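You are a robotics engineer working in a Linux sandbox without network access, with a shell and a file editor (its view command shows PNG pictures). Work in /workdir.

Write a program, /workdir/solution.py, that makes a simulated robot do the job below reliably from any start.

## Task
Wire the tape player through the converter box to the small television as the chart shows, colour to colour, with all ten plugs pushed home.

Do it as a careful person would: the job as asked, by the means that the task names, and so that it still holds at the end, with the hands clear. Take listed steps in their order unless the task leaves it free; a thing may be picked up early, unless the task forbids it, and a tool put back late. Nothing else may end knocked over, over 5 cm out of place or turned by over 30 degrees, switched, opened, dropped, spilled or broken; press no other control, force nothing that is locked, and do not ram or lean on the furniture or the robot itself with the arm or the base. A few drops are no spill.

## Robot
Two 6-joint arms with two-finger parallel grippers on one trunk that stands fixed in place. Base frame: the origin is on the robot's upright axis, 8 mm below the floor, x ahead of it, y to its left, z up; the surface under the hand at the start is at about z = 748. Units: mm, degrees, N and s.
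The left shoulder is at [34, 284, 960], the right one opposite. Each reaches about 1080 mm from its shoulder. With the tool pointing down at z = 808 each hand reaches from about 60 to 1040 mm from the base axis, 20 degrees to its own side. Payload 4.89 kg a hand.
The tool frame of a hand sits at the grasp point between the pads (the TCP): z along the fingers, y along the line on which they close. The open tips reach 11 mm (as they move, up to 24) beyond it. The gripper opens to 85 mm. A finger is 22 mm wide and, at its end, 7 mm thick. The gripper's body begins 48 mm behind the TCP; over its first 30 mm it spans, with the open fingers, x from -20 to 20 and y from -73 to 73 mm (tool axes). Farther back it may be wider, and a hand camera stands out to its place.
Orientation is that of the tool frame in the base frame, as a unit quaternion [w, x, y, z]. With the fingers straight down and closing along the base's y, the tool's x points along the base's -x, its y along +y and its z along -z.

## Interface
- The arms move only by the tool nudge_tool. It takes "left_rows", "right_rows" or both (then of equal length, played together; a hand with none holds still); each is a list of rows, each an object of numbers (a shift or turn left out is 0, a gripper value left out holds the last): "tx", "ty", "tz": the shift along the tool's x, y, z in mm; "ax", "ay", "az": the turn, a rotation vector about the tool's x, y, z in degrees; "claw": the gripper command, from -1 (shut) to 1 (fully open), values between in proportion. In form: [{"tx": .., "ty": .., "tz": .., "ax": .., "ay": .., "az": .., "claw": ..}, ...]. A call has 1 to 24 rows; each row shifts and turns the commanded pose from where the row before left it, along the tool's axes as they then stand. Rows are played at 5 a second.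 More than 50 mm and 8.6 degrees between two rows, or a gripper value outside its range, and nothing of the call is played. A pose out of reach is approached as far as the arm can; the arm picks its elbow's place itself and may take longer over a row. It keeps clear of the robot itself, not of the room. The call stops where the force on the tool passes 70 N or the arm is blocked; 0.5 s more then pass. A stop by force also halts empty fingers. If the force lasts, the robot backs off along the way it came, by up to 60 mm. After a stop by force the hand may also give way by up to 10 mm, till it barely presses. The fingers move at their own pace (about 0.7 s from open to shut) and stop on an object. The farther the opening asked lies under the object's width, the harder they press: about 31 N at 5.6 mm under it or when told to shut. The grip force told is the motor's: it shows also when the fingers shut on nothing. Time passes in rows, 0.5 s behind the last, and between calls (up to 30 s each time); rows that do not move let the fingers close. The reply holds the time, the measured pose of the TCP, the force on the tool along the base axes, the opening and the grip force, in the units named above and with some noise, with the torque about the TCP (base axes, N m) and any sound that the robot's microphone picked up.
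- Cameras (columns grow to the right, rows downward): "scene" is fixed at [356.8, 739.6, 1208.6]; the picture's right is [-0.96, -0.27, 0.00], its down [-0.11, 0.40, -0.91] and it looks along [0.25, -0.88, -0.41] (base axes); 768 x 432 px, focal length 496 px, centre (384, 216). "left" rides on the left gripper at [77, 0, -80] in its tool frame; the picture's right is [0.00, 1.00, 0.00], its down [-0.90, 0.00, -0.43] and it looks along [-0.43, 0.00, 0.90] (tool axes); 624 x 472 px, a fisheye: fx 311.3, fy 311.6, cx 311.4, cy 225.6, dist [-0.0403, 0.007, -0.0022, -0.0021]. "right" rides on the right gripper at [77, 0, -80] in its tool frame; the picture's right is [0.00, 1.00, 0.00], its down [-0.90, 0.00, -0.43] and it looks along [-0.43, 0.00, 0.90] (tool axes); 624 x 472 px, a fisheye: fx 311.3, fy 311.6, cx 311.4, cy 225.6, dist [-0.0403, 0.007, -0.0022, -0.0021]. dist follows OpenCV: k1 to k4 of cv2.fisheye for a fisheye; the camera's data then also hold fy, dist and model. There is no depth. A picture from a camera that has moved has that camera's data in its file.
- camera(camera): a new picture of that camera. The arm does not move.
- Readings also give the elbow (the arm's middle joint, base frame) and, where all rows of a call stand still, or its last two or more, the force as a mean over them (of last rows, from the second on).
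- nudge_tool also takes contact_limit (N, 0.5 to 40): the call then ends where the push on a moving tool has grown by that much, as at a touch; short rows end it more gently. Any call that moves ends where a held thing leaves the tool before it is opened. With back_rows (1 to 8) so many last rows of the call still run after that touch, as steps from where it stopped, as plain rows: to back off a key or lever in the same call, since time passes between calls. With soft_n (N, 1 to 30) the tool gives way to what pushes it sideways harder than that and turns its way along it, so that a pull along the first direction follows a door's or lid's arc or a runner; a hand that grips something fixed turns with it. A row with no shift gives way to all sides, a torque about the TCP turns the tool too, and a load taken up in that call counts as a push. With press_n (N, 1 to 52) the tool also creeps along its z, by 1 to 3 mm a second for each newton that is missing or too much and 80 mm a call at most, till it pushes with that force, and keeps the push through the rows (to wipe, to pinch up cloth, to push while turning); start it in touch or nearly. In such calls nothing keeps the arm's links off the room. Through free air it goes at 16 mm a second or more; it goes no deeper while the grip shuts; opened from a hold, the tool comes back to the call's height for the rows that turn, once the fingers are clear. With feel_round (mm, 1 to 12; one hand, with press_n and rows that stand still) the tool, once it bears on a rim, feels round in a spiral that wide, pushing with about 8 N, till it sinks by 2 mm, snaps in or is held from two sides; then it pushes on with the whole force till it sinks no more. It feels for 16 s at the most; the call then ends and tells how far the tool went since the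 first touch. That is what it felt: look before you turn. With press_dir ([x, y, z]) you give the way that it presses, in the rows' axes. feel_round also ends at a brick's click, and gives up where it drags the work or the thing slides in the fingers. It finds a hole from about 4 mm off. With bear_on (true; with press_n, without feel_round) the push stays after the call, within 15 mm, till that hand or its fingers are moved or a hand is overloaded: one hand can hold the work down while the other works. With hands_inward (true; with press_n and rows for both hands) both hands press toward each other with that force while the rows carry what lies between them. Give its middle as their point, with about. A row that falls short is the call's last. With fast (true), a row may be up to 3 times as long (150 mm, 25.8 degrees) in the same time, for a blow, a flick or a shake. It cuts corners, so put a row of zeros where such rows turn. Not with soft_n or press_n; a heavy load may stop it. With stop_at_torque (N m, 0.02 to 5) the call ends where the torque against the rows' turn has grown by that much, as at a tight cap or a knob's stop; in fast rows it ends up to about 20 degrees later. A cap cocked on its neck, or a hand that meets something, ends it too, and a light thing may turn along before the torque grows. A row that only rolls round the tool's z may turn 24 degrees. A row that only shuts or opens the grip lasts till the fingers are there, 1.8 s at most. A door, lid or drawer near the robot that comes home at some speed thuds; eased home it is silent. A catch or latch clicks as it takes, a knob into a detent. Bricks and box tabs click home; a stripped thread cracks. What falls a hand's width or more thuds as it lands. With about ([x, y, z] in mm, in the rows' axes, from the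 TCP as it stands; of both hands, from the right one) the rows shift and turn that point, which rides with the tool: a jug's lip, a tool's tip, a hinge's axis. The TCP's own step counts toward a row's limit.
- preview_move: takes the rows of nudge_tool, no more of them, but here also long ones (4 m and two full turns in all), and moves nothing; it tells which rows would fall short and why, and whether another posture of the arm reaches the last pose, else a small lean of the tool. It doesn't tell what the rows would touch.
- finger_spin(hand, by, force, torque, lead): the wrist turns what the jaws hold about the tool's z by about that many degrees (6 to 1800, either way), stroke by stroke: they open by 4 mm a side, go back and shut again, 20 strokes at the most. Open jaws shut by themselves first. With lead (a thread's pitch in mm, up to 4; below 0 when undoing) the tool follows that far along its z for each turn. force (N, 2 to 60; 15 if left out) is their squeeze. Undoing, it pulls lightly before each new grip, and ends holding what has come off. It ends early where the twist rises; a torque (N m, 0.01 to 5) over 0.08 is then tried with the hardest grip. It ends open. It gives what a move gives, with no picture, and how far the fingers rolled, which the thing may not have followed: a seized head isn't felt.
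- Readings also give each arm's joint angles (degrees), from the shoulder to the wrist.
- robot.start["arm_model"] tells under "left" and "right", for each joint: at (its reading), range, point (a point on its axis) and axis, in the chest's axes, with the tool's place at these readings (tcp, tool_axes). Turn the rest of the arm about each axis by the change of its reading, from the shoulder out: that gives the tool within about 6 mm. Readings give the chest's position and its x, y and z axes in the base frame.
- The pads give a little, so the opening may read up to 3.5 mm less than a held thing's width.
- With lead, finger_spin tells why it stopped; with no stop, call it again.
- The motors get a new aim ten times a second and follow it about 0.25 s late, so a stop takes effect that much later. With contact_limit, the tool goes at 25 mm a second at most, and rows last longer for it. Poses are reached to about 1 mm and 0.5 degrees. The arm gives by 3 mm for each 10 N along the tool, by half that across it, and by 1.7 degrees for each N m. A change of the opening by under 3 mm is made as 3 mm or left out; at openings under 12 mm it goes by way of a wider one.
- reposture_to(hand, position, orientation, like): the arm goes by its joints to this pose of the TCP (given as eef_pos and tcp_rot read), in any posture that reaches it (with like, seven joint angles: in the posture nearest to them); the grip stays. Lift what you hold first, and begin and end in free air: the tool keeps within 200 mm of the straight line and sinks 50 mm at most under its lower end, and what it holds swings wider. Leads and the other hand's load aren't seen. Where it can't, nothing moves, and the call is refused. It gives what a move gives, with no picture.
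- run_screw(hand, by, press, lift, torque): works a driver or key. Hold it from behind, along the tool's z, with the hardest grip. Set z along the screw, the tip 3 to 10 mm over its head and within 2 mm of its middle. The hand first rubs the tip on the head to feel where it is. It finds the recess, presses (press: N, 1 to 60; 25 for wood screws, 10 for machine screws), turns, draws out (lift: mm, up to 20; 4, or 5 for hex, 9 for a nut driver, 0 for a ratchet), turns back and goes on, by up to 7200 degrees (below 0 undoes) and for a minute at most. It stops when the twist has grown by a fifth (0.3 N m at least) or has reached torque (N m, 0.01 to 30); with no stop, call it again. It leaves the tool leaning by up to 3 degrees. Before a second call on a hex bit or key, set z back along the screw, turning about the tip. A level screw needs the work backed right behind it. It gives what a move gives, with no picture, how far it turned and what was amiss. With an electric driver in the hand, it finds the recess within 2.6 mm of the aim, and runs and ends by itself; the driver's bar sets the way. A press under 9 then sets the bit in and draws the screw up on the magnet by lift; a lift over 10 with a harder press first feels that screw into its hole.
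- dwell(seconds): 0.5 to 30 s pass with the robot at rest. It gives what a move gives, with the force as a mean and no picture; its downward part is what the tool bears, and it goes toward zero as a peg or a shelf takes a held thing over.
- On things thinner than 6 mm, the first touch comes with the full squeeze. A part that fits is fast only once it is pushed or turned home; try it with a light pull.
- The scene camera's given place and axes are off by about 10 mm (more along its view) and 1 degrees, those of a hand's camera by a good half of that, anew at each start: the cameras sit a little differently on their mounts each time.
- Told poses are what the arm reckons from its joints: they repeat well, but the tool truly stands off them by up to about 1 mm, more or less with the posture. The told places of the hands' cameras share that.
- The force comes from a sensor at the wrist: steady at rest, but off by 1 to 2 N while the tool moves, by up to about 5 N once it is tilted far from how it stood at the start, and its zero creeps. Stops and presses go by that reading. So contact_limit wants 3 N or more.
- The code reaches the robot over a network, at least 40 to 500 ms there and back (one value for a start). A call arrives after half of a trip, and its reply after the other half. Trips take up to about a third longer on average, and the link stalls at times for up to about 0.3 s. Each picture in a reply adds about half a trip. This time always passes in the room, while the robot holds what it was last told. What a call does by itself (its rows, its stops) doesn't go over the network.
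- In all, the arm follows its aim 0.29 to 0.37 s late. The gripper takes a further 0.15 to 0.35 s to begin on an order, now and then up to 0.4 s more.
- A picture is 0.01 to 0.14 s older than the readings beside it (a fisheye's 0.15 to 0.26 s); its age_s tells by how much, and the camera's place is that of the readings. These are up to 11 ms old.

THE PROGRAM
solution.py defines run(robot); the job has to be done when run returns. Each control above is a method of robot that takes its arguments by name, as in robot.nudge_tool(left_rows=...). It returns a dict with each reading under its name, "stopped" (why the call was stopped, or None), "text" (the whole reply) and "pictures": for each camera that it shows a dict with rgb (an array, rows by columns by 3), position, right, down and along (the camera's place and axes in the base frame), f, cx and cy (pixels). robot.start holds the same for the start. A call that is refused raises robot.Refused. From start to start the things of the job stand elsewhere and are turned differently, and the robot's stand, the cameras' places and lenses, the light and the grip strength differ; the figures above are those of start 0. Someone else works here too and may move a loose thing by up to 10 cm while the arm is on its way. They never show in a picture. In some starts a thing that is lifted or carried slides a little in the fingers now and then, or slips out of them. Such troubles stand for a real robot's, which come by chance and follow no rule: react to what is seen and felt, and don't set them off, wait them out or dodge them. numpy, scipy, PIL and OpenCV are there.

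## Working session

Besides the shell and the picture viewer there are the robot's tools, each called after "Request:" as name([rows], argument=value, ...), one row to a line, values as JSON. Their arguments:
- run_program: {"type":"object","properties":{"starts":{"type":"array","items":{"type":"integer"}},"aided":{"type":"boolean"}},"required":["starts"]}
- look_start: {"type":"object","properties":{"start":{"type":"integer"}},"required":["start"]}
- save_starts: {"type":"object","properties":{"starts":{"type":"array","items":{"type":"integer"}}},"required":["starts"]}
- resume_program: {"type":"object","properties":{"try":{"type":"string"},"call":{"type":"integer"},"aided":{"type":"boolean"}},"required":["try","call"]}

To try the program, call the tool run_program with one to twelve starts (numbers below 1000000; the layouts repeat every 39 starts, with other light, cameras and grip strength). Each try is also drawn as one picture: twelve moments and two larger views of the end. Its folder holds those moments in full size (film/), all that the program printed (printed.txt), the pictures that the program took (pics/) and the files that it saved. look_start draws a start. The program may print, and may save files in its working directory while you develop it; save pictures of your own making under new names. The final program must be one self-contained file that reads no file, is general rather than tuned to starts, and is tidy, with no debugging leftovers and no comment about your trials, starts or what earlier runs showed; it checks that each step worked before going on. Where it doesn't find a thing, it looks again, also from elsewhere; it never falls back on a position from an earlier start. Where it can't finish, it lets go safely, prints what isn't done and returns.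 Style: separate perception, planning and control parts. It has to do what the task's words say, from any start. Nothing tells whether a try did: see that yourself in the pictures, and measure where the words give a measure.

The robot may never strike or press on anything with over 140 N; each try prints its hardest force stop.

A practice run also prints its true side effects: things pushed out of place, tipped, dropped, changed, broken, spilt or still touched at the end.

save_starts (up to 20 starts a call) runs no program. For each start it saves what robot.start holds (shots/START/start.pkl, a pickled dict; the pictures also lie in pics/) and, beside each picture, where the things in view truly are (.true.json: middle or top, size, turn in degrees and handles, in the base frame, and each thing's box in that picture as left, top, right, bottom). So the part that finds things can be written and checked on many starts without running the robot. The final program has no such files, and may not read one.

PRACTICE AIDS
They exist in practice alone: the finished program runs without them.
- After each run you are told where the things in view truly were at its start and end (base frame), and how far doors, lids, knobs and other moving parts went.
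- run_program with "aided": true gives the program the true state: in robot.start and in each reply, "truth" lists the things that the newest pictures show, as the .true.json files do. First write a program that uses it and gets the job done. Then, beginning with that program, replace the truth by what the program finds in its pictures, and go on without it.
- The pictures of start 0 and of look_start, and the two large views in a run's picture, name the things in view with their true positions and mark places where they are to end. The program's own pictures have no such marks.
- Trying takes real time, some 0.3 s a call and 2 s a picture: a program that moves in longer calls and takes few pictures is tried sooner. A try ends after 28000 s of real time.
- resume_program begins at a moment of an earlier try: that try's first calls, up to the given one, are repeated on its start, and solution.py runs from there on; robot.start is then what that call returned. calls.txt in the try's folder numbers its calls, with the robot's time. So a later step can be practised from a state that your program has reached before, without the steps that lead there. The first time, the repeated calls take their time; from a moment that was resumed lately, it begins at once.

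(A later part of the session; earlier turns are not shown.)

```bash
cd /workdir && ls && wc -l src/*.py && cat build.py && cat src/a_geometry.py src/b_things.py src/c_view.py
```

```text
build.py
dev
pics
runs
shots
solution.py
src
start0
  117 src/a_geometry.py
  127 src/b_things.py
   81 src/c_view.py
  183 src/d_devices.py
  201 src/e_leads.py
  217 src/f_planning.py
  132 src/g_control.py
  223 src/h_job.py
 1281 total
import glob,sys
s=''.join(open(f).read() for f in sorted(glob.glob('/workdir/src/*.py')))
if sys.argv[1:]==['final']: s=''.join(l for l in s.splitlines(True) if not l.rstrip().endswith('#D'))
else: s+=open('/workdir/dev/harness.py').read()+''.join(open(f).read() for f in sys.argv[1:])
compile(s,'solution.py','exec'); open('/workdir/solution.py','w').write(s); print(len(s.splitlines()),'lines')
"""Wires the tape player through the converter box to the television.

Parts: geometry, the things of the job, perception, planning, control, and the job itself.
Lengths are in mm, angles in degrees, forces in N.
"""
import itertools
from dataclasses import dataclass, field, replace
from functools import cached_property, lru_cache

import cv2
import numpy as np
from scipy.optimize import least_squares, minimize
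from scipy.spatial import cKDTree
from scipy.spatial.transform import Rotation

# ====================================================================== geometry

HANDS = ("left", "right")
OTHER = {"left": "right", "right": "left"}
UP = np.array([0.0, 0.0, 1.0])


def unit(v):
    return v / np.linalg.norm(v, axis=-1, keepdims=True)


def ramp(value, zero, one):
    return np.clip((value - zero) / (one - zero), 0, 1)


def grid(*axes):
    return np.stack(np.meshgrid(*axes, indexing="ij"), -1).astype(float)


def cloud(*axes):
    return grid(*axes).reshape(-1, len(axes))


def turn(vector):
    """Rotation matrix of a rotation vector."""
    return Rotation.from_rotvec(vector, degrees=True).as_matrix()


def rotvec(matrix):
    return Rotation.from_matrix(matrix).as_rotvec(degrees=True)


def heading(yaw, pitch=0.0, roll=0.0):
    """Axes whose x points along yaw, is raised by pitch, and is rolled about itself."""
    return Rotation.from_euler("ZYX", [yaw, -pitch, roll], degrees=True).as_matrix()


def yaw_of(v):
    return float(np.degrees(np.arctan2(v[1], v[0])))


def wrap(angle):
    return (angle + 180.0) % 360.0 - 180.0


def tool_axes(yaw, tilt, roll=0.0):
    """Fingers down and leaning forward by tilt along yaw, with the camera behind them."""
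    return heading(yaw, 0.0, roll) @ heading(0.0, tilt) @ np.diag([-1.0, 1.0, -1.0])


@dataclass(frozen=True, eq=False)
class Pose:
    p: np.ndarray
    R: np.ndarray

    def __matmul__(self, other):
        return Pose(self.at(other.p), self.R @ other.R)

    def inv(self):
        return Pose(-self.p @ self.R, self.R.T)

    def at(self, local):
        return np.asarray(local, float) @ self.R.T + self.p

    def local(self, points):
        return (np.asarray(points, float) - self.p) @ self.R

    def shifted(self, by):
        """Moved along the base's axes."""
        return Pose(self.p + by, self.R)

    def moved(self, x=0.0, y=0.0, z=0.0, ax=0.0, ay=0.0, az=0.0):
        """Moved along, and turned about, its own axes."""
        return self @ Pose(np.array([x, y, z], float), turn([ax, ay, az]))

    def raised_to(self, z):
        return self.shifted(UP * (z - self.p[2]))

    def levelled(self):
        return Pose(self.p, heading(self.yaw))

    @property
    def yaw(self):
        return yaw_of(self.R[:, 0])

    @property
    def pitch(self):
        return float(np.degrees(np.arcsin(self.R[2, 0])))


def lookup(image, pixels):
    """The image's values at any array of pixel positions; zero outside it."""
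    flat = np.asarray(pixels, np.float32).reshape(-1, 2)
    rows = np.pad(flat, ((0, 256 - len(flat) % 256), (0, 0))).reshape(-1, 256, 2)
    values = cv2.remap(image, rows, None, cv2.INTER_LINEAR).reshape(-1, *image.shape[2:])
    return values[:len(flat)].reshape(np.shape(pixels)[:-1] + image.shape[2:])


def blur(image, sigma):
    return cv2.GaussianBlur(image.astype(np.float32), (0, 0), sigma)


# ====================================================================== the things of the job

SOCKET_HEIGHT = 42.0    # over the table
PLUG_HEIGHT = 12.0
CORD = 4.0              # thickness
BOOT = 10.0             # length of the sleeve between a plug's body and its cord
FINGER_TIP = 24.0       # how far nearly shut fingers reach beyond the TCP
FINGER_WIDTH = 22.0
FINGER_THICKNESS = 7.0
FULL_OPENING = 85.0


def cone(x0, x1, d0, d1=None):
    angle = np.radians(np.arange(0, 360, 30))
    return np.concatenate([np.c_[np.full(12, x), d / 2 * np.cos(angle), d / 2 * np.sin(angle)]
                           for x, d in ((x0, d0), (x1, d1 or d0))])


def brick(x0, x1, width, height, bevel=0.0):
    corners = cloud([x0, x1], [-width / 2, width / 2], [-height / 2, height / 2])
    inward = bevel * np.sign(corners.mean(0) - corners)
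    return np.unique(np.concatenate([corners + inward * across for across in 1 - np.eye(3)]), axis=0)


@dataclass(frozen=True, eq=False)
class Kind:
    """A kind of plug. Its frame sits in the middle of its body, with x toward its nose."""
    name: str
    width: float
    rear: float     # from the middle to the body's rear end
    nose: float     # from the middle to the tip
    home: float     # how deep the tip is in the socket when the plug is home
    body: np.ndarray
    metal: tuple

    @property
    def flat(self):
        return self.width > PLUG_HEIGHT

    @property
    def tail(self):
        return self.rear + BOOT

    @cached_property
    def parts(self):
        """Corners of its convex parts, with a stub of cord."""
        return (self.body, *self.metal, cone(-self.tail, -self.rear, 6.0, 8.5),
                cone(-self.tail - 8, -self.tail, CORD))


PHONO = Kind("phono", 12, 12, 30, 13.5, cone(-12, 12, 12.3), (cone(12, 17, 8), cone(17, 29, 3.2)))
BARREL = Kind("barrel", 12, 12, 26, 9.3, cone(-12, 12, 12.3), (cone(12, 17, 8), cone(17, 25.5, 4.8)))
HDMI = Kind("hdmi", 21, 14, 23, 9.0, brick(-14, 14, 21, 12, 1.2), (brick(14, 23, 14, 4.5, 0.5),))
USB = Kind("usb", 17, 14, 23, 9.0, brick(-14, 14, 17, 12, 1.2), (brick(14, 23, 12, 4.5, 0.5),))


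@dataclass(frozen=True, eq=False)
class Device:
    """Its frame sits on the face at the sockets' height, with x into the device and y to the left."""
    name: str
    low: tuple      # opposite corners of its case
    high: tuple
    marks: tuple    # lettering and labels on the face: y from, y to, z from, z to, brightness
    loose: bool


PLAYER = Device("player", (0, -80, -42), (240, 280, 48), (
    (86, 154, -12, 28, 0.9), (25, 56, 13.5, 21, 0.6), (-13, 13, 13.5, 21, 0.6),
    (-55, -24, 13.5, 21, 0.6), (-26, 27, -28, -20, 0.45)), True)
CONVERTER = Device("converter", (0, -168, -42), (110, 62, 28), (), False)
TELEVISION = Device("television", (0, -143, -42), (56, 143, 156), (
    (-106, -25, 22.5, 73, 0.8), (83, 117.5, 14.5, 21, 0.6), (33, 67.5, 14.5, 21, 0.6),
    (33, 117.5, -28, -19.5, 0.45)), True)


@dataclass(frozen=True, eq=False)
class Socket:
    device: Device
    y: float
    colour: str     # of the lead that belongs in it
    kind: Kind

    def __str__(self):
        return f"{self.colour} plug in the {self.device.name}"


# The chart: each lead with its left and its right socket, in the order in which they are wired.
LEADS = (
    (Socket(PLAYER, -40, "red", PHONO), Socket(CONVERTER, 40, "red", PHONO)),
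    (Socket(CONVERTER, -95, "black", HDMI), Socket(TELEVISION, 50, "black", HDMI)),
    (Socket(CONVERTER, -145, "grey", BARREL), Socket(TELEVISION, 100, "grey", USB)),
    (Socket(PLAYER, 40, "yellow", PHONO), Socket(CONVERTER, -40, "yellow", PHONO)),
    (Socket(PLAYER, 0, "white", PHONO), Socket(CONVERTER, 0, "white", PHONO)),
)
SOCKETS = tuple(itertools.chain(*LEADS))


@dataclass
class Desk:
    """The work place as one hand's camera has measured it."""
    faces: dict = field(default_factory=dict)
    neutral: np.ndarray = None      # the hue that this camera gives to colourless things

    @property
    def table(self):
        return self.faces[CONVERTER].p[2] - SOCKET_HEIGHT

    def mouth(self, socket):
        return self.faces[socket.device].moved(y=socket.y)

    def room(self, points):
        """How far each point is from the nearest device."""
        gaps = []
        for device, face in self.faces.items():
            q = face.local(points)
            gaps.append(np.linalg.norm(q - np.clip(q, device.low, device.high), axis=-1))
        return np.min(gaps, axis=0)


@dataclass(frozen=True, eq=False)
class Plug:
    colour: str
    kind: Kind
    pose: Pose
    score: float = 0.0


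# ====================================================================== perception: pictures


@dataclass(frozen=True, eq=False)
class View:
    """A picture of a hand's fisheye camera."""
    rgb: np.ndarray
    told: Pose      # the camera's pose as the robot reports it
    pose: Pose      # the same, corrected for the way it sits on its mount
    tool: Pose
    opening: float
    focal: np.ndarray
    centre: np.ndarray
    dist: np.ndarray

    def stretch(self, angle):
        a = angle * angle
        return 1 + a * (self.dist[0] + a * (self.dist[1] + a * (self.dist[2] + a * self.dist[3])))

    def project(self, points):
        q = self.pose.local(points)
        radius = np.hypot(q[..., 0], q[..., 1]) + 1e-9
        angle = np.minimum(np.arctan2(radius, q[..., 2]), 1.4)
        return q[..., :2] * (angle * self.stretch(angle) / radius)[..., None] * self.focal + self.centre

    def rays(self, pixels):
        m = (np.asarray(pixels, float) - self.centre) / self.focal
        bent = np.linalg.norm(m, axis=-1, keepdims=True) + 1e-9
        angle = bent
        for _ in range(6):
            angle = np.minimum(bent / self.stretch(angle), 1.4)
        return np.concatenate([m * np.sin(angle) / bent, np.cos(angle)], -1) @ self.pose.R.T

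    def on_level(self, pixels, z):
        rays = self.rays(pixels)
        return self.pose.p + rays * (z - self.pose.p[2]) / np.minimum(rays[..., 2:], -1e-3)

    def sample(self, image, points):
        return lookup(image, self.project(points))

    def covered(self, parts, margin=0):
        """Mask of the pixels that show these convex parts."""
        mask = np.zeros(self.rgb.shape[:2], np.uint8)
        for part in parts:
            cv2.fillConvexPoly(mask, cv2.convexHull(self.project(part).round().astype(np.int32)), 1)
        return cv2.dilate(mask, np.ones((2 * margin + 1,) * 2, np.uint8)) > 0

    @cached_property
    def pixels(self):
        return grid(*map(np.arange, self.rgb.shape[:2]))[..., ::-1]

    @cached_property
    def sight(self):
        return self.rays(self.pixels).astype(np.float32)

    def shows_box(self, frame, low, high):
        """Mask of the pixels whose line of sight meets a box."""
        inverse = 1 / (self.sight @ frame.R.astype(np.float32) + np.float32(1e-9))
        a, b = ((corner - frame.local(self.pose.p)).astype(np.float32) * inverse for corner in (low, high))
        near, far = np.moveaxis(np.minimum(a, b), -1, 0), np.moveaxis(np.maximum(a, b), -1, 0)
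        return np.maximum.reduce([*near]).clip(0) < np.minimum.reduce([*far])

    @cached_property
    def clear(self):
        """1 where the picture shows the room; 0 on the gripper and outside the lens's circle."""
        half = self.opening / 2
        tip = FINGER_TIP - 13 * (self.opening / FULL_OPENING) ** 2
        hidden = np.linalg.norm(self.pixels - self.centre, axis=-1) > 0.97 * self.focal[0]
        hidden |= self.shows_box(self.tool, (-22, -76, -150), (22, 76, -46))
        for side in (-1, 1):
            hidden |= self.shows_box(self.tool, (-12, side * (half - 0.8), -50), (12, side * (half + 9), tip + 1))
            hidden |= self.shows_box(self.tool, (-10, side * half, -50), (10, side * (half + 17), tip - 1))
            hidden |= self.shows_box(self.tool, (-21, side * half, -50), (21, side * 76, tip - 36))
        return (~hidden).astype(np.float32)

    @cached_property
    def relief(self):
        """Brightness in red, in which every socket and mark stands out from its case."""
        return np.log(self.rgb[..., 0].astype(np.float32) + 20)
```

```bash
cd /workdir && cat src/d_devices.py src/e_leads.py
```

```text
# ====================================================================== perception: devices

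FINE = 0.25     # mm for each pixel of a drawn face


def hue(rgb):
    """Logarithms of red over green and of blue over green."""
    log = np.log(np.asarray(rgb, np.float32) + 3)
    return log[..., ::2] - log[..., 1:2]


def discs(view):
    """Pixel positions of round red, white and yellow spots."""
    red = blur(view.rgb[..., 0], 0.8)
    found = {"red": [], "white": [], "yellow": []}
    for level in (45, 55, 70, 90, 115, 150):
        contours, _ = cv2.findContours((red > level).astype(np.uint8), cv2.RETR_LIST, cv2.CHAIN_APPROX_NONE)
        for contour in contours:
            area = cv2.contourArea(contour)
            if not 25 < area < 2500:
                continue
            middle, (a, b), _ = cv2.fitEllipse(contour)
            if not 0.9 < area / (np.pi * a * b / 4 + 1e-6) < 1.1 or b > 3 * a:
                continue
            r, g, b = np.median(lookup(view.rgb, middle + 0.7 * (contour[:, 0] - middle)), axis=0) + 1.0
            colour = "red" if g < 0.55 * r else "yellow" if b < 0.55 * g else "white"
            if r >= level and all(np.hypot(*(other - middle)) > 3 for other in found[colour]):
                found[colour].append(np.array(middle))
    return found


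def rough_faces(view):
    """The faces of the converter and the player, from their rows of three coloured sockets."""
    spots, best = discs(view), {}
    for trio in itertools.product(spots["red"], spots["white"], spots["yellow"]):
        rays = view.rays(trio)
        if rays[:, 2].max() > -0.1:
            continue
        level = rays / -rays[:, 2:]
        red, white, yellow = view.pose.p + level * 80 / (np.linalg.norm(level[0] - level[2]) + 1e-6)
        error = np.linalg.norm((red + yellow) / 2 - white)
        device, left = (CONVERTER, red - yellow) if red[1] > yellow[1] else (PLAYER, yellow - red)
        yaw = yaw_of(left) - 90
        if abs(yaw) < 35 and 735 < white[2] < 835 and error < best.get(device, (5.0,))[0]:
            best[device] = (error, Pose(white, heading(yaw)))
    return {device: face for device, (_, face) in best.items()}


def face_points(y, z):
    """Points of a face as an image: rows along y, columns along z."""
    return grid([0], y, z)[0]


def socket_look(kind, y, z):
    """Brightness of a socket at these offsets from its middle."""
    radius = np.hypot(y, z)
    if kind is PHONO:
        return 1.0 * (radius < 9.5) * (radius > 2.1)
    hole = radius < 3.0 if kind is BARREL else (abs(y) < kind.metal[0][:, 1].max() + 0.2) & (abs(z) < 2.5)
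    return 0.3 * ((abs(y) < 13) & (abs(z) < 8)) - 0.9 * hole


@lru_cache
def face_look(device, pitch):
    """Points and brightness of the part of a face that bears its sockets and marks."""
    marks = np.array(device.marks)
    points = face_points(np.arange(marks[:, 0].min() - 12, marks[:, 1].max() + 12, FINE),
                         np.arange(-28, marks[:, 3].max() + 10, FINE))
    y, z = points[..., 1], points[..., 2]
    image = sum(value * ((y0 < y) & (y < y1) & (z0 < z) & (z < z1)) for y0, y1, z0, z1, value in marks)
    image += sum(socket_look(s.kind, y - s.y, z) for s in SOCKETS if s.device is device)
    skip = round(pitch / FINE)
    return points[::skip, ::skip], detail(blur(image, skip / 2)[::skip, ::skip], pitch)


def detail(image, pitch):
    return blur(image, 1.0 / pitch) - blur(image, 6.0 / pitch)


def face_detail(view, face, points, pitch):
    pixels = view.project(face.at(points))
    return detail(lookup(view.relief, pixels), pitch) * (blur(lookup(view.clear, pixels), 4 / pitch) > 0.95)


def search_face(view, device, guess, span):
    """The best match of a device's face within span of a guess: its quality and pose."""
    pitch = 2.5
    points, look = face_look(device, pitch)
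    extra = round(span / pitch)
    strip = face_points(points[0, 0, 1] + pitch * np.arange(-extra, len(points) + extra), points[0, :, 2])
    best = (-1.0, guess)
    for x, yaw in cloud(np.arange(-span, span + 1, 5), np.arange(-25, 26, 5)):
        face = guess.moved(x=x, az=yaw)
        match = cv2.matchTemplate(face_detail(view, face, strip, pitch), look, cv2.TM_CCOEFF)[:, 0]
        if match.max() > best[0]:
            best = (match.max(), face.moved(y=pitch * (match.argmax() - extra)))
    return refine_face([view], device, best[1])


def refine_face(views, device, guess):
    points, look = face_look(device, 1.0)

    def mismatch(step):
        face = guess.moved(step[0], step[1], az=step[2])
        seen = [face_detail(view, face, points, 1.0) for view in views]
        return -np.mean([np.sum(s * look) / (np.linalg.norm(s) * np.linalg.norm(look) + 1e-6) for s in seen])

    fit = minimize(mismatch, np.zeros(3), method="Nelder-Mead",
                   options=dict(initial_simplex=2 * np.eye(4, 3), xatol=0.05, fatol=1e-4))
    return -fit.fun, guess.moved(fit.x[0], fit.x[1], az=fit.x[2])


def socket_pixel(view, mouth, kind, span=6.0):
    """Where the picture shows an empty socket that is expected near mouth; None if it shows none."""
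    def offsets(margin):
        y, z = (12, 12) if kind is PHONO else (16, 11)
        return face_points(*(np.arange(-half - margin, half + margin + FINE / 2, FINE) for half in (y, z)))

    pixels = view.project(mouth.at(offsets(span)))
    if view.sample(view.clear, mouth.at(offsets(0))).mean() < 0.98:
        return None
    look = blur(socket_look(kind, offsets(0)[..., 1], offsets(0)[..., 2]), 0.6 / FINE)
    match = cv2.matchTemplate(lookup(view.relief, pixels), look, cv2.TM_CCOEFF_NORMED)
    if match.max() < (0.85 if kind is PHONO else 0.6):
        return None
    peak = np.maximum(match - match.max() + 0.03, 0)
    y, z = np.tensordot(peak, grid(*map(np.arange, peak.shape))) / peak.sum() * FINE - span
    return view.project(mouth.at([0, y, z]))


def calibrate(views):
    """How the camera sits on its mount, and the desk, from many views of the coloured sockets.

    Returns None unless the views settle both.
    """
    guess, sightings = {}, []
    for view in views:
        for device, face in rough_faces(view).items():
            guess.setdefault(device, []).append([*face.p, face.yaw])
            for socket in SOCKETS:
                if socket.device is device and socket.kind is PHONO:
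                    pixel = socket_pixel(view, face.moved(y=socket.y), PHONO)
                    if pixel is not None:
                        sightings.append((view, socket, pixel))
    if min(sum(s.device is device for _, s, _ in sightings) for device in (CONVERTER, PLAYER)) < 10:
        return None

    def desk_of(x):
        return Desk({CONVERTER: Pose(x[6:9], heading(x[9])), PLAYER: Pose(x[10:13], heading(x[13]))})

    def corrected(x):
        return {view: replace(view, pose=view.told.moved(*x[:6])) for view in views}

    def misfit(x):
        desk, fixed = desk_of(x), corrected(x)
        errors = [fixed[view].project(desk.mouth(socket).p) - pixel for view, socket, pixel in sightings]
        return np.concatenate([*errors, x[:3] / 25, x[3:6] / 3])

    start = np.r_[np.zeros(6), np.median(guess[CONVERTER], axis=0), np.median(guess[PLAYER], axis=0)]
    fit = least_squares(misfit, start, loss="soft_l1", f_scale=0.3)
    if np.median(abs(fit.fun)) > 0.4:
        return None
    desk, fixed = desk_of(fit.x), corrected(fit.x)
    white = [fixed[view].sample(view.rgb, desk.mouth(socket).at(cone(0, 0, 13)))
             for view, socket, _ in sightings if socket.colour == "white"]
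    desk.neutral = hue(np.median(np.concatenate(white), axis=0)) + np.float32([-0.05, 0.06])
    return fit.x[:6], desk


def pinpoint(views, mouth, kind):
    """The mouth of an empty socket, placed by the views that show it; None if there is none."""
    sightings = [(view, socket_pixel(view, mouth, kind)) for view in views]
    sightings = [(view, pixel) for view, pixel in sightings if pixel is not None]
    if not sightings:
        return None

    def misfit(step):
        errors = [view.project(mouth.at(step)) - pixel for view, pixel in sightings]
        return np.concatenate([*errors, step * (0.05, 0.05, 2.0)])

    return mouth.moved(*least_squares(misfit, np.zeros(3)).x)


# ====================================================================== perception: leads

SHADES = {"red": 0, "yellow": 1, "black": 2, "grey": 3, "white": 3}
LIGHTNESS = {"black": (-2.0, -0.4), "grey": (-0.15, 0.3), "white": (0.25, 2.0)}   # as Tints.light tells it


@dataclass(frozen=True, eq=False)
class Tints:
    """How much each pixel of a view looks like each shade of lead rather than like the table."""
    view: View
    known: np.ndarray       # 1 where neither the gripper nor a device fills the pixel
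    shades: np.ndarray
    light: np.ndarray       # logarithm of the brightness over that of the table around it

    def sample(self, points):
        """The shades at these points; nan where the view can't tell."""
        pixels = self.view.project(points)
        return np.where(lookup(self.known, pixels)[..., None] > 0.9, lookup(self.shades, pixels), np.nan)


def local_mean(image, weight, fallback):
    small = [blur(cv2.resize(a.astype(np.float32), None, fx=0.25, fy=0.25, interpolation=cv2.INTER_AREA), 4)
             for a in (image * weight[..., None], weight)]
    mean = (small[0] + 1e-3 * fallback) / (small[1][..., None] + 1e-3)
    return cv2.resize(mean, image.shape[1::-1])


def standing_out(signal, least):
    """1 where a signal is near its peak in the neighbourhood, if that peak is about least or more."""
    peak = cv2.dilate(blur(signal, 0.7), np.ones((7, 7), np.uint8))
    return ramp(signal / np.maximum(peak, least), 0.2, 0.8)


def shade_maps(rgb, table, neutral):
    shift, to_neutral = hue(rgb) - hue(table), neutral - hue(table)
    redness, light, _ = np.moveaxis(np.log((rgb + 3) / (table + 3)), -1, 0)
    plain = np.sum(shift * to_neutral, -1) / np.maximum(np.sum(to_neutral ** 2, -1), 0.04)
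    not_red = ramp(shift[..., 0], 0.35, 0.15)
    red = standing_out(np.minimum(shift[..., 0], 0.9), 0.55)
    yellow = standing_out(np.minimum(0.6 * np.minimum(light, 0.1) - shift[..., 1], 0.9) * not_red, 0.45)
    black = np.maximum(ramp(redness - 0.25 * np.clip(plain, -1, 0.4), -0.4, -0.85),
                       ramp(plain, 0.2, 0.8) * ramp(redness, -0.1, -0.4)) * not_red
    pale = ramp(plain * (1 + 0.6 * ramp(light, 0.0, 0.4)), 0.2, 0.85) * ramp(light, -0.75, -0.35)
    return np.dstack([red, yellow, black, pale]).astype(np.float32), light


def tints_of(view, desk):
    rgb = blur(view.rgb, 0.7)
    known = (view.clear > 0) & (view.sight[..., 2] < -0.2)
    for device, face in desk.faces.items():
        known &= ~view.shows_box(face, np.subtract(device.low, 2), np.add(device.high, 2))
    ground = desk.faces[CONVERTER].local(view.on_level(view.pixels[::4, ::4], desk.table))
    ahead = cv2.resize(-ground[..., 0], known.shape[::-1])
    known &= ahead > -90
    middle = known & (ahead > 0) & (ahead < 240)
    table = np.median(rgb[middle if middle.sum() > 5000 else view.clear > 0], axis=0)
    bare = known & (np.linalg.norm(hue(rgb) - hue(table), axis=-1) < 0.5 * np.linalg.norm(hue(table) - desk.neutral))
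    bare = cv2.erode(bare.astype(np.uint8), np.ones((5, 5), np.uint8))
    shades, light = shade_maps(rgb, local_mean(rgb, bare, table), desk.neutral)
    return Tints(view, known.astype(np.float32), shades, light)


def agreed(tints, points):
    """The shades on which all views that see these points agree."""
    return np.fmin.reduce([t.sample(points) for t in tints])


def plug_candidates(tints, colour, kind, middle, span):
    """Plugs that seem to lie level within span (x, y) of middle, the likeliest first."""
    ground = middle + grid(np.arange(-span[0], span[0]), np.arange(-span[1], span[1]), [0])[:, :, 0]
    shades = agreed(tints, ground)
    crowd = cv2.blur(np.nan_to_num(shades.max(-1), nan=0.5), (61, 61))
    shades = np.nan_to_num(shades, nan=0.15)
    own = np.maximum(shades[..., SHADES[colour]], 0.4 * shades.max(-1))
    spots = 2 * np.argwhere(((cv2.blur(own, (9, 9)) > 0.6) & (crowd < 0.55))[::2, ::2])
    if not len(spots):
        return []
    yaws = np.arange(-180, 180, 7.5)
    turns = np.array([heading(yaw)[:2, :2].T for yaw in yaws])

    def filled(xs, ys):
        return lookup(own, (spots[:, None, None] + cloud(xs, ys) @ turns)[..., ::-1]).mean(-1)

    half, along = kind.width / 2, np.linspace(-10, 10, 5)
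    body = np.minimum(*(filled(along, side * np.array([1.5, half - 2])) for side in (-1, 1)))
    flank = np.maximum(*(filled(along, side * (half + np.array([4, 9, 14]))) for side in (-1, 1)))
    neck = filled([3 - kind.tail, -3 - kind.tail], [-8, 8])
    cord = filled(-kind.tail - np.linspace(-4, 20, 7), [0])
    ahead = filled(kind.nose + np.linspace(5, 20, 4), [-2, 2])
    scores = body - 0.6 * flank + 0.4 * (cord - neck - ahead)
    return distinct([Plug(colour, kind, Pose(ground[tuple(spot)], heading(yaws[score.argmax()])), score.max())
                     for spot, score in zip(spots, scores) if score.max() > 0.55])


def silhouette(view, parts, pixels, swell):
    """How much of each of these pixels the convex parts cover, once grown by swell pixels."""
    outside = []
    for part in parts:
        corners = view.project(part)
        corners = corners[cv2.convexHull(corners.astype(np.float32), returnPoints=False)[:, 0]]
        normals = unit((np.roll(corners, -1, 0) - corners)[:, ::-1] * (1, -1))
        outside.append((normals @ pixels.T - np.sum(normals * corners, 1)[:, None]).max(0))
    return 0.5 - 0.5 * np.tanh(np.min(outside, axis=0) - swell)


def fit_plug(plug, tints, freedom, in_hand=False):
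    """Fits the plug's outline to the views. The score tells how well it fits.

    freedom says how far it may be off along and about its axes. The pose of a plug in the hand
    is in the tool's frame.
    """
    patches = []
    for t in tints:
        view = replace(t.view, pose=t.view.tool.inv() @ t.view.pose) if in_hand else t.view
        scale = view.focal[0] / np.linalg.norm(plug.pose.p - view.pose.p)
        area = view.covered(map(plug.pose.at, plug.kind.parts[:-1]), round(6 * scale)) & (t.known > 0)
        metal = view.covered(map(plug.pose.at, plug.kind.metal), round(3 * scale))[area]
        shades = t.shades[area]
        plain = shades[:, 2:].max(1) * (metal | (plug.colour == "grey"))
        own = np.maximum(shades[:, SHADES[plug.colour]], plain)
        patches.append((view, t.view.pixels[area], own, ramp(shades.max(1) - own, 0.6, 0.2)))
    own, weight = (np.concatenate([patch[i] for patch in patches]) for i in (2, 3))
    leeway = np.r_[freedom, 0.7]

    def drawn(x):
        parts = list(map(plug.pose.moved(*x[:6]).at, plug.kind.parts))
        return np.concatenate([silhouette(view, parts, pixels, x[6]) for view, pixels, _, _ in patches])

    fit = least_squares(lambda x: np.r_[weight * (drawn(x) - own), 2 * x / leeway], np.zeros(7),
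                        x_scale=leeway, xtol=1e-3, ftol=1e-3, max_nfev=25)
    size = np.sum(weight * drawn(fit.x))
    return replace(plug, pose=plug.pose.moved(*fit.x[:6]), score=(size - 2 * fit.cost) / (size + 10))


def settle_plug(plug, tints):
    """A candidate fitted to the views, and marked down if it is too light or too dark for its colour."""
    rise, pitch, roll = (4, 15, 8) if len(tints) > 1 else (0.5, 3, 1)
    for _ in range(2):
        plug = fit_plug(plug, tints, (6, 6, rise, roll if plug.kind.flat else 0.1, pitch, 20))
    spots = plug.pose.at(cloud(np.linspace(2 - plug.kind.tail, -8, 6), [-1, 1], [0]))
    light = np.median([t.view.sample(t.light, spots) for t in tints])
    expected = np.clip(light, *LIGHTNESS.get(plug.colour, (light, light)))
    return replace(plug, score=plug.score - 0.5 * abs(light - expected))


def loose_plugs(tints, colour, kinds, middle, span):
    """The plugs of a colour that lie within span (x, y) of middle, the surest first."""
    fitted = [settle_plug(candidate, tints)
              for kind in kinds for candidate in plug_candidates(tints, colour, kind, middle, span)[:5]]
    return distinct([plug for plug in fitted if plug.score > 0.65])


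def distinct(plugs):
    kept = []
    for plug in sorted(plugs, key=lambda p: -p.score):
        if not any(same_place(other, plug) for other in kept):
            kept.append(plug)
    return kept


def same_place(a, b):
    return np.linalg.norm(a.pose.local(b.pose.p) / (30, 11, 30)) < 1


def held_plug(tints, plug, freedom):
    """The plug's pose in the tool's frame, from views that show it before different parts of the table."""
    shades = np.fmin.reduce([np.where(t.known[..., None] > 0, t.shades, np.nan) for t in tints])
    merged = replace(tints[0], shades=np.nan_to_num(shades), known=np.max([t.known for t in tints], axis=0))
    return fit_plug(plug, [merged], freedom, in_hand=True)


def trace_cord(tints, plug, table, length):
    """Points 5 mm apart along a plug's cord, as far as the views show it."""
    bends = 0.2 * cloud([-1, 0, 1], [-1, 0, 1], [-1, 0, 1])
    paths = plug.pose.at([[[5 - plug.kind.tail, 0, 0], [-plug.kind.tail, 0, 0]]])
    seen = np.ones((1, 2))
    while 5 * len(paths[0]) < length:
        ways = unit(unit(paths[:, -1] - paths[:, -2])[:, None] + bends)
        ends = (paths[:, -1, None] + 5 * ways).reshape(-1, 3)
        ends[:, 2] = np.maximum(ends[:, 2], table + CORD / 2)
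        shades = np.nan_to_num(np.array([t.sample(ends) for t in tints]), nan=0.3)
        evidence = np.maximum(shades[..., SHADES[plug.colour]], 0.5 * shades.max(-1)).mean(0)
        evidence -= np.tile(np.sum(bends ** 2, 1), len(paths))
        order = np.argsort(-np.repeat(seen.sum(1), len(bends)) - evidence)
        best = order[np.sort(np.unique(np.round(ends[order] / 1.2), axis=0, return_index=True)[1])[:60]]
        paths = np.concatenate([paths[best // len(bends)], ends[best, None]], 1)
        seen = np.c_[seen[best // len(bends)], evidence[best]]
    return paths[0, 1:np.cumsum(seen[0] - 0.45).argmax() + 1]


def clutter_around(tints, plug, cord, table):
    """Points near a plug that something other than itself and its cord fills."""
    own = [*map(plug.pose.at, plug.kind.parts)]
    own += [(cord[i:i + 2, None] + brick(-2, 2, CORD, CORD)).reshape(-1, 3) for i in range(len(cord) - 1)]
    frame = plug.pose.levelled().raised_to(table)
    points = frame.at(cloud(np.arange(-130, 61, 2), np.arange(-70, 71, 2), np.arange(2, 80, 2)))
    samples = np.array([replace(t, known=t.known * ~t.view.covered(own, 3)).sample(points) for t in tints])
    witnesses = np.sum(~np.isnan(samples[..., 0]), axis=0)
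    return points[(witnesses >= 2) & (np.fmin.reduce(samples).max(-1) > 0.5)]
```

```bash
cd /workdir && cat src/f_planning.py src/g_control.py
```

```text
# ====================================================================== planning

CAMERA = np.array([77.0, 0.0, -80.0])       # in the tool's frame
SHOULDER = {"left": np.array([60.0, 420.0, 960.0]), "right": np.array([60.0, -420.0, 960.0])}
FULL_STRETCH = 806.0
PARKED = {"left": Pose(np.array([430.0, 500.0, 1060.0]), tool_axes(0, 0)),
          "right": Pose(np.array([430.0, -470.0, 1060.0]), tool_axes(0, 0))}
CARRY_HEIGHT = 72.0     # over the table: above the cords that leave the sockets


def spare_reach(hand, tool):
    """How much farther the arm could stretch with the tool here."""
    wrist = tool.at([0, 0, -242]) - SHOULDER[hand]
    side = -134.0 if hand == "left" else 127.0
    bearing = yaw_of(wrist) - np.degrees(np.arcsin(side / max(np.hypot(*wrist[:2]), 150)))
    across = heading(bearing)[:, 1]
    return FULL_STRETCH - np.linalg.norm(wrist - side * across - 100 * unit(np.cross(tool.R[:, 2], across)))


def hand_balls(tool, opening):
    """Centres and radii of balls that enclose the gripper, its camera and the wrist."""
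    half = opening / 2
    balls = [(0, 0, -92, 45), (0, 0, -140, 45), (0, 0, -190, 48), (0, 0, -242, 65), (83, 0, -93, 27)]
    for side in (-1, 1):
        balls += [(0, side * (half + 2), 14, 12), (0, side * (half + 7), -8, 15),
                  (0, side * (half / 2 + 25), -35, 22), (0, side * 45, -62, 24)]
    balls = np.array(balls, float)
    return tool.at(balls[:, :3]), balls[:, 3]


def clearance(desk, tool, opening):
    """How far the hand stays from the devices, and its camera from the table."""
    centres, radii = hand_balls(tool, opening)
    return min(np.min(desk.room(centres) - radii), tool.at(CAMERA)[2] - desk.table - 25)


def between(a, b, share):
    return Pose(a.p + share * (b.p - a.p), a.R @ turn(share * rotvec(a.R.T @ b.R)))


def route(desk, start, goal, opening):
    """A way to goal that swings back toward the robot as far as the devices make it."""
    needed = min(clearance(desk, start, opening), clearance(desk, goal, opening), 12) - 1
    for back in range(0, 200, 25):
        way = [between(start, goal, share).shifted([-back, 0, 0]) for share in (0.2, 0.8) if back] + [goal]
        if all(clearance(desk, between(a, b, share), opening) >= needed
               for a, b in zip([start] + way, way) for share in np.linspace(0.1, 1, 10)):
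            break
    return way


def feasible(hand, desk, tool):
    """A pose for looking near this one that the open hand can reach and that touches nothing."""
    for _ in range(60):
        if spare_reach(hand, tool) < 10:
            tool = tool.shifted(10 * unit((SHOULDER[hand] - tool.p) * (1, 1, 0)))
        elif clearance(desk, tool, FULL_OPENING) < 12:
            tool = tool.shifted([-6, 0, 2])
    return tool


def viewpoint(target, distance, yaw, tilt, roll=0.0):
    """The tool's pose from which the camera sees a target clear of the fingers."""
    axes = tool_axes(yaw, tilt, roll)
    return Pose(target - axes @ (CAMERA + distance * turn([0, -20, 0])[:, 2]), axes)


def calibration_poses(desk):
    middle = desk.faces[CONVERTER].at([0, 85, 0])
    return [viewpoint(middle + (0, y, 0), *rest) for y, *rest in (
        (0, 230, 0, 10), (0, 230, 35, 25), (0, 210, 0, 40, 25), (-90, 170, 0, 40),
        (90, 170, 0, 40), (0, 210, 0, 40, -25), (0, 230, -35, 25))]


def socket_poses(mouth):
    return [viewpoint(mouth.p, 180, mouth.yaw, 38).moved(y=side) for side in (45, -45)]


def overview_pose(desk, y):
    face = desk.faces[CONVERTER]
    return Pose(face.at([-135, y, 200]), tool_axes(face.yaw, 0))


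def plug_poses(plug):
    """Poses from which the camera looks down on a plug from all sides."""
    return [Pose(plug.pose.p + (x, y, 105), tool_axes(0, 0)) for x, y in ((60, 90), (90, 0), (60, -90), (-15, 0))]


def usual_tilt(socket):
    """The hand leans back farther at the television, to leave room for the hand that steadies it."""
    return 30.0 if socket.device is TELEVISION else 20.0


def tool_at(mouth, held, depth):
    """The tool's pose that puts the tip of the held plug this deep into a socket."""
    return mouth.moved(x=depth - held.kind.nose) @ held.pose.inv()


def fingers_at(place, tilt, lowest):
    """The tool's pose with the finger tips around a level place and their lowest corner at this height."""
    axes = tool_axes(place.yaw, tilt)
    tips = place.raised_to(lowest + FINGER_WIDTH / 2 * abs(np.sin(np.radians(tilt)))).p
    return Pose(tips - FINGER_TIP * axes[:, 2], axes)


def as_held(plug, tool):
    """The plug in the tool's frame once the fingers have shut on it and lined it up."""
    pose = tool.inv() @ Pose(plug.pose.p, heading(plug.pose.yaw, plug.pose.pitch))
    return replace(plug, pose=Pose(pose.p * (1, 0, 1), pose.R))


@dataclass(frozen=True, eq=False)
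class Grasp:
    tool: Pose
    opening: float
    snags: int                  # how much clutter the fingers would come down on or around
    cost: float
    entry: np.ndarray = None    # where beside the plug they come down, to sweep cords off it


def snags(points, tool, opening):
    """Which points the fingers meet or enclose as they come down along their length."""
    q = tool.local(points)
    return ((abs(q[:, 0]) < FINGER_WIDTH / 2 + 1.5) & (q[:, 2] < FINGER_TIP)
            & (abs(q[:, 1]) < opening / 2 + FINGER_THICKNESS + 0.5))


def drawn_back(tool, rise):
    """The tool drawn back along its fingers until it is this much higher."""
    return tool.moved(z=rise / tool.R[2, 2])


def sweep_entry(raised, tool):
    """The offset at which shut fingers get past raised cords best, and what they meet there."""
    offsets = [distance * heading(yaw)[:, 0] for distance in (12, 20, 30, 40) for yaw in range(0, 360, 30)]
    counts = [snags(raised, tool.shifted(offset), 8).sum() for offset in offsets]
    return offsets[np.argmin(counts)], min(counts)


def plan_grasp(hand, desk, plug, socket, clutter):
    """The best grasp of a plug with which this hand can also push it into the socket, or None."""
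    height = clutter[:, 2] - max(plug.pose.p[2] - PLUG_HEIGHT / 2, desk.table)
    low, raised = clutter[height < 11], clutter[height >= 11]
    options = []
    for extra, along, rise in itertools.product((0, -6, 6, -12, 12), (-1, -5, 3), (1.0, 4.5)):
        tilt = np.clip(usual_tilt(socket) + plug.pose.pitch + extra, 0, 36)
        lowest = max(plug.pose.p[2] - PLUG_HEIGHT / 2 - 2, desk.table + rise)
        tool = fingers_at(plug.pose.levelled().moved(x=along), tilt, lowest)
        seated = tool_at(desk.mouth(socket), as_held(plug, tool), plug.kind.home)
        if (min(spare_reach(hand, tool), spare_reach(hand, seated) - 6) < 0
                or min(clearance(desk, tool, plug.kind.width + 8), clearance(desk, seated, plug.kind.width) + 2) < 0):
            continue
        for slack, shift in ((16, 0), (10, 0), (6, 0), (10, 3), (10, -3)):
            opening, at = plug.kind.width + slack, tool.moved(y=shift)
            entry, met = None, snags(raised, at, opening).sum()
            if met > 2:
                entry, met = sweep_entry(raised, at)
            met += snags(low, at, opening).sum()
            cost = met + abs(extra) / 2 + abs(along + 1) + 3 * rise - slack / 3 + abs(shift) + 6 * (entry is not None)
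            options.append(Grasp(at, opening, met, cost, entry))
    return min(options, key=lambda grasp: grasp.cost, default=None)


def choose_hand(desks, plug, socket):
    """The hand that best reaches both the plug and the socket; a loose device's own side comes first."""
    def merit(hand):
        grasp = plan_grasp(hand, desks[hand], plug, socket, np.zeros((0, 3)))
        at_plug = spare_reach(hand, fingers_at(plug.pose.levelled(), 10, desks[hand].table))
        if grasp is None:
            return at_plug - 1000
        seated = tool_at(desks[hand].mouth(socket), as_held(plug, grasp.tool), 0)
        own_side = socket.device is (PLAYER if hand == "left" else TELEVISION)
        return min(at_plug, spare_reach(hand, seated)) + 500 * own_side

    return max(HANDS, key=merit)


def choose_end(desk, plugs, sockets):
    """Which plug of a lead goes into which socket next, or None if none of the plugs will do.

    The left plug takes the left socket, so that the cord doesn't cross itself. The end that
    moves away from the other goes first, so that the cord doesn't come to lie on the other plug.
    """
    def likely(plug, socket):
        return plug.score - np.linalg.norm(plug.pose.p - desk.mouth(socket).p) / 5000

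    pairs = [pair for pair in itertools.permutations(plugs, 2)
             if [p.kind for p in pair] == [s.kind for s in sockets]
             and np.linalg.norm(pair[0].pose.p - pair[1].pose.p) < 480
             and (pair[0].kind is not pair[1].kind or pair[0].pose.p[1] > pair[1].pose.p[1])]
    if pairs:
        pair = max(pairs, key=lambda pair: sum(map(likely, pair, sockets)))
        end = max((0, 1), key=lambda i: (1 - 2 * i) * (desk.mouth(sockets[i]).p - pair[1 - i].pose.p)[1])
        return pair[end], sockets[end]
    singles = [(plug, socket) for plug in plugs for socket in sockets if plug.kind is socket.kind]
    return max(singles, key=lambda single: likely(*single), default=None)


def plan_brace(hand, desk, socket, other_tools):
    """Where the shut fingers of this hand can bear down on the socket's device, or None."""
    device, face = socket.device, desk.faces[socket.device]
    others, other_radii = map(np.concatenate, zip(*(hand_balls(tool, 30) for tool in other_tools)))
    side = 1 if hand == "left" else -1
    options = []
    for y, tilt, swing in itertools.product(np.arange(device.low[1] + 10, device.high[1] - 9, 12),
                                            (25, 40, 52, 62, 70), (-40, -25, -12, 0)):
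        spot = face.at([30, y, device.high[2]])
        axes = tool_axes(yaw_of(spot - SHOULDER[hand]) + side * swing, tilt) @ turn([0, 0, side * 140])
        tool = Pose(spot + 9 * UP - FINGER_TIP * axes[:, 2], axes)
        centres, radii = hand_balls(tool, 0)
        gap = np.min(np.linalg.norm(centres[:, None] - others, axis=-1) - radii[:, None] - other_radii)
        spare = spare_reach(hand, tool)
        if spare > 0 and gap > 15:
            options.append((abs(y - socket.y) + tilt / 3 - min(gap, 50) - min(spare, 30), tool))
    return min(options, key=lambda option: option[0])[1] if options else None


# ====================================================================== control


class Trouble(Exception):
    """A step didn't work."""


def rows_along(start, way, step):
    rows = []
    for goal in way:
        spin = rotvec(start.R.T @ goal.R)
        count = int(np.ceil(max(np.linalg.norm(goal.p - start.p) / step, np.linalg.norm(spin) / 8, 1e-6)))
        for i in range(count):
            shift = (goal.p - start.p) / count @ start.R @ turn(spin * i / count)
            rows.append(dict(zip(("tx", "ty", "tz", "ax", "ay", "az"), map(float, (*shift, *spin / count)))))
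        start = goal
    return rows


class Arm:
    """One arm with its gripper and camera."""

    def __init__(self, robot, hand):
        self.robot, self.hand = robot, hand
        self.reply = robot.start
        self.aim = self.tool
        self.mount = np.zeros(6)
        self.desk = Desk()

    @property
    def tool(self):
        w, x, y, z = self.reply[self.hand + "_tcp_rot"]
        return Pose(np.array(self.reply[self.hand + "_eef_pos"], float), Rotation.from_quat([x, y, z, w]).as_matrix())

    @property
    def force(self):
        return np.array(self.reply.get(self.hand + "_mean force", self.reply[self.hand + "_wrist_force"]))

    @property
    def opening(self):
        return self.reply[self.hand + "_grip_width"]

    @property
    def heard_snap(self):
        return "snap" in str(self.reply.get("heard"))

    def attempt(self, *way, opening=None, step=40.0, rest=0, **options):
        """Moves through these poses, then stands for rest rows. Returns why it was stopped, or None."""
        rows = rows_along(self.aim, way, step) + [{"tx": 0.0} for _ in range(rest)]
        if opening is not None:
            rows[0]["claw"] = 2 * opening / FULL_OPENING - 1
        for first in range(0, len(rows), 24):
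            self.reply = self.robot.nudge_tool(**{self.hand + "_rows": rows[first:first + 24]}, **options)
            if self.reply["stopped"]:
                break
        self.aim = self.tool if self.reply["stopped"] or "press_n" in options else (self.aim, *way)[-1]
        dev_moved(self)  #D
        return self.reply["stopped"]

    def move(self, *way, **options):
        stopped = self.attempt(*way, **options)
        if stopped:
            raise Trouble(stopped)

    def travel(self, goal, **options):
        self.move(*route(self.desk, self.aim, goal, max(self.opening, options.get("opening", 0))), **options)

    def place(self, goal, **options):
        """Moves to goal and makes up for what the arm falls short by."""
        self.move(goal, rest=1, **options)
        for _ in range(2):
            error = goal.p - self.tool.p
            if np.linalg.norm(error) > 6:
                raise Trouble(f"the {self.hand} arm doesn't get to its place")
            if np.linalg.norm(error) > 0.3:
                self.move(self.aim.shifted(error), rest=1)

    def grip(self, opening):
        self.attempt(opening=opening, rest=2)

    def park(self):
        if np.linalg.norm(self.aim.p - PARKED[self.hand].p) > 20:
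            self.travel(PARKED[self.hand])

    def look(self):
        picture = self.robot.camera(camera=self.hand)["pictures"][self.hand]
        axes = Rotation.from_matrix(np.transpose([picture["right"], picture["down"], picture["along"]]))
        told = Pose(np.array(picture["position"], float), axes.as_matrix())
        return View(np.ascontiguousarray(picture["rgb"]), told, told.moved(*self.mount), self.tool, self.opening,
                    np.array([picture["f"], picture["fy"]]), np.array([picture["cx"], picture["cy"]]),
                    np.array(picture["dist"]))

    def look_from(self, tool):
        self.travel(feasible(self.hand, self.desk, tool), opening=FULL_OPENING, rest=2)
        return self.look()

    def tints_from(self, tools):
        return [tints_of(self.look_from(tool), self.desk) for tool in tools]


def push_in(arm, mouth, held):
    """Pushes the held plug straight at the socket in small steps, and eases off again.

    Returns "home", "rim" (the tip missed the hole), "stuck" or "yielding" (the device gives way),
    and how deep the tip got.
    """
    inward, home = mouth.R[:, 0], held.kind.home
    arm.place(tool_at(mouth, held, -5), step=15)
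    start, calm = arm.aim, arm.force
    outcome, ahead, push = None, 2.0, 0.0
    while outcome is None:
        ahead += 2.5 if push < 8 else 1.5
        arm.move(start.shifted(ahead * inward))
        depth = mouth.local((arm.tool @ held.pose).at([held.kind.nose, 0, 0]))[0]
        push = (calm - arm.force) @ inward
        note('   cmd', ahead - 5, mouth.local((arm.tool @ held.pose).at([held.kind.nose, 0, 0])).round(1), ((arm.force - calm) @ mouth.R).round(1), arm.reply.get('heard', ''))  #D
        if arm.heard_snap:
            outcome = "home"
        elif push > 13 and depth < 1.5:
            outcome = "rim"
        elif push > 36:
            outcome = "stuck"
        elif depth > home + 4:
            outcome = "yielding"
    if outcome == "home":
        arm.move(arm.aim.shifted(2.5 * inward))
        push = (calm - arm.force) @ inward
        note('   end', mouth.local((arm.tool @ held.pose).at([held.kind.nose, 0, 0])).round(1), ((arm.force - calm) @ mouth.R).round(1))  #D
    arm.move(arm.aim.shifted(-0.25 * max(push, 0) * inward))
    return outcome, depth
```

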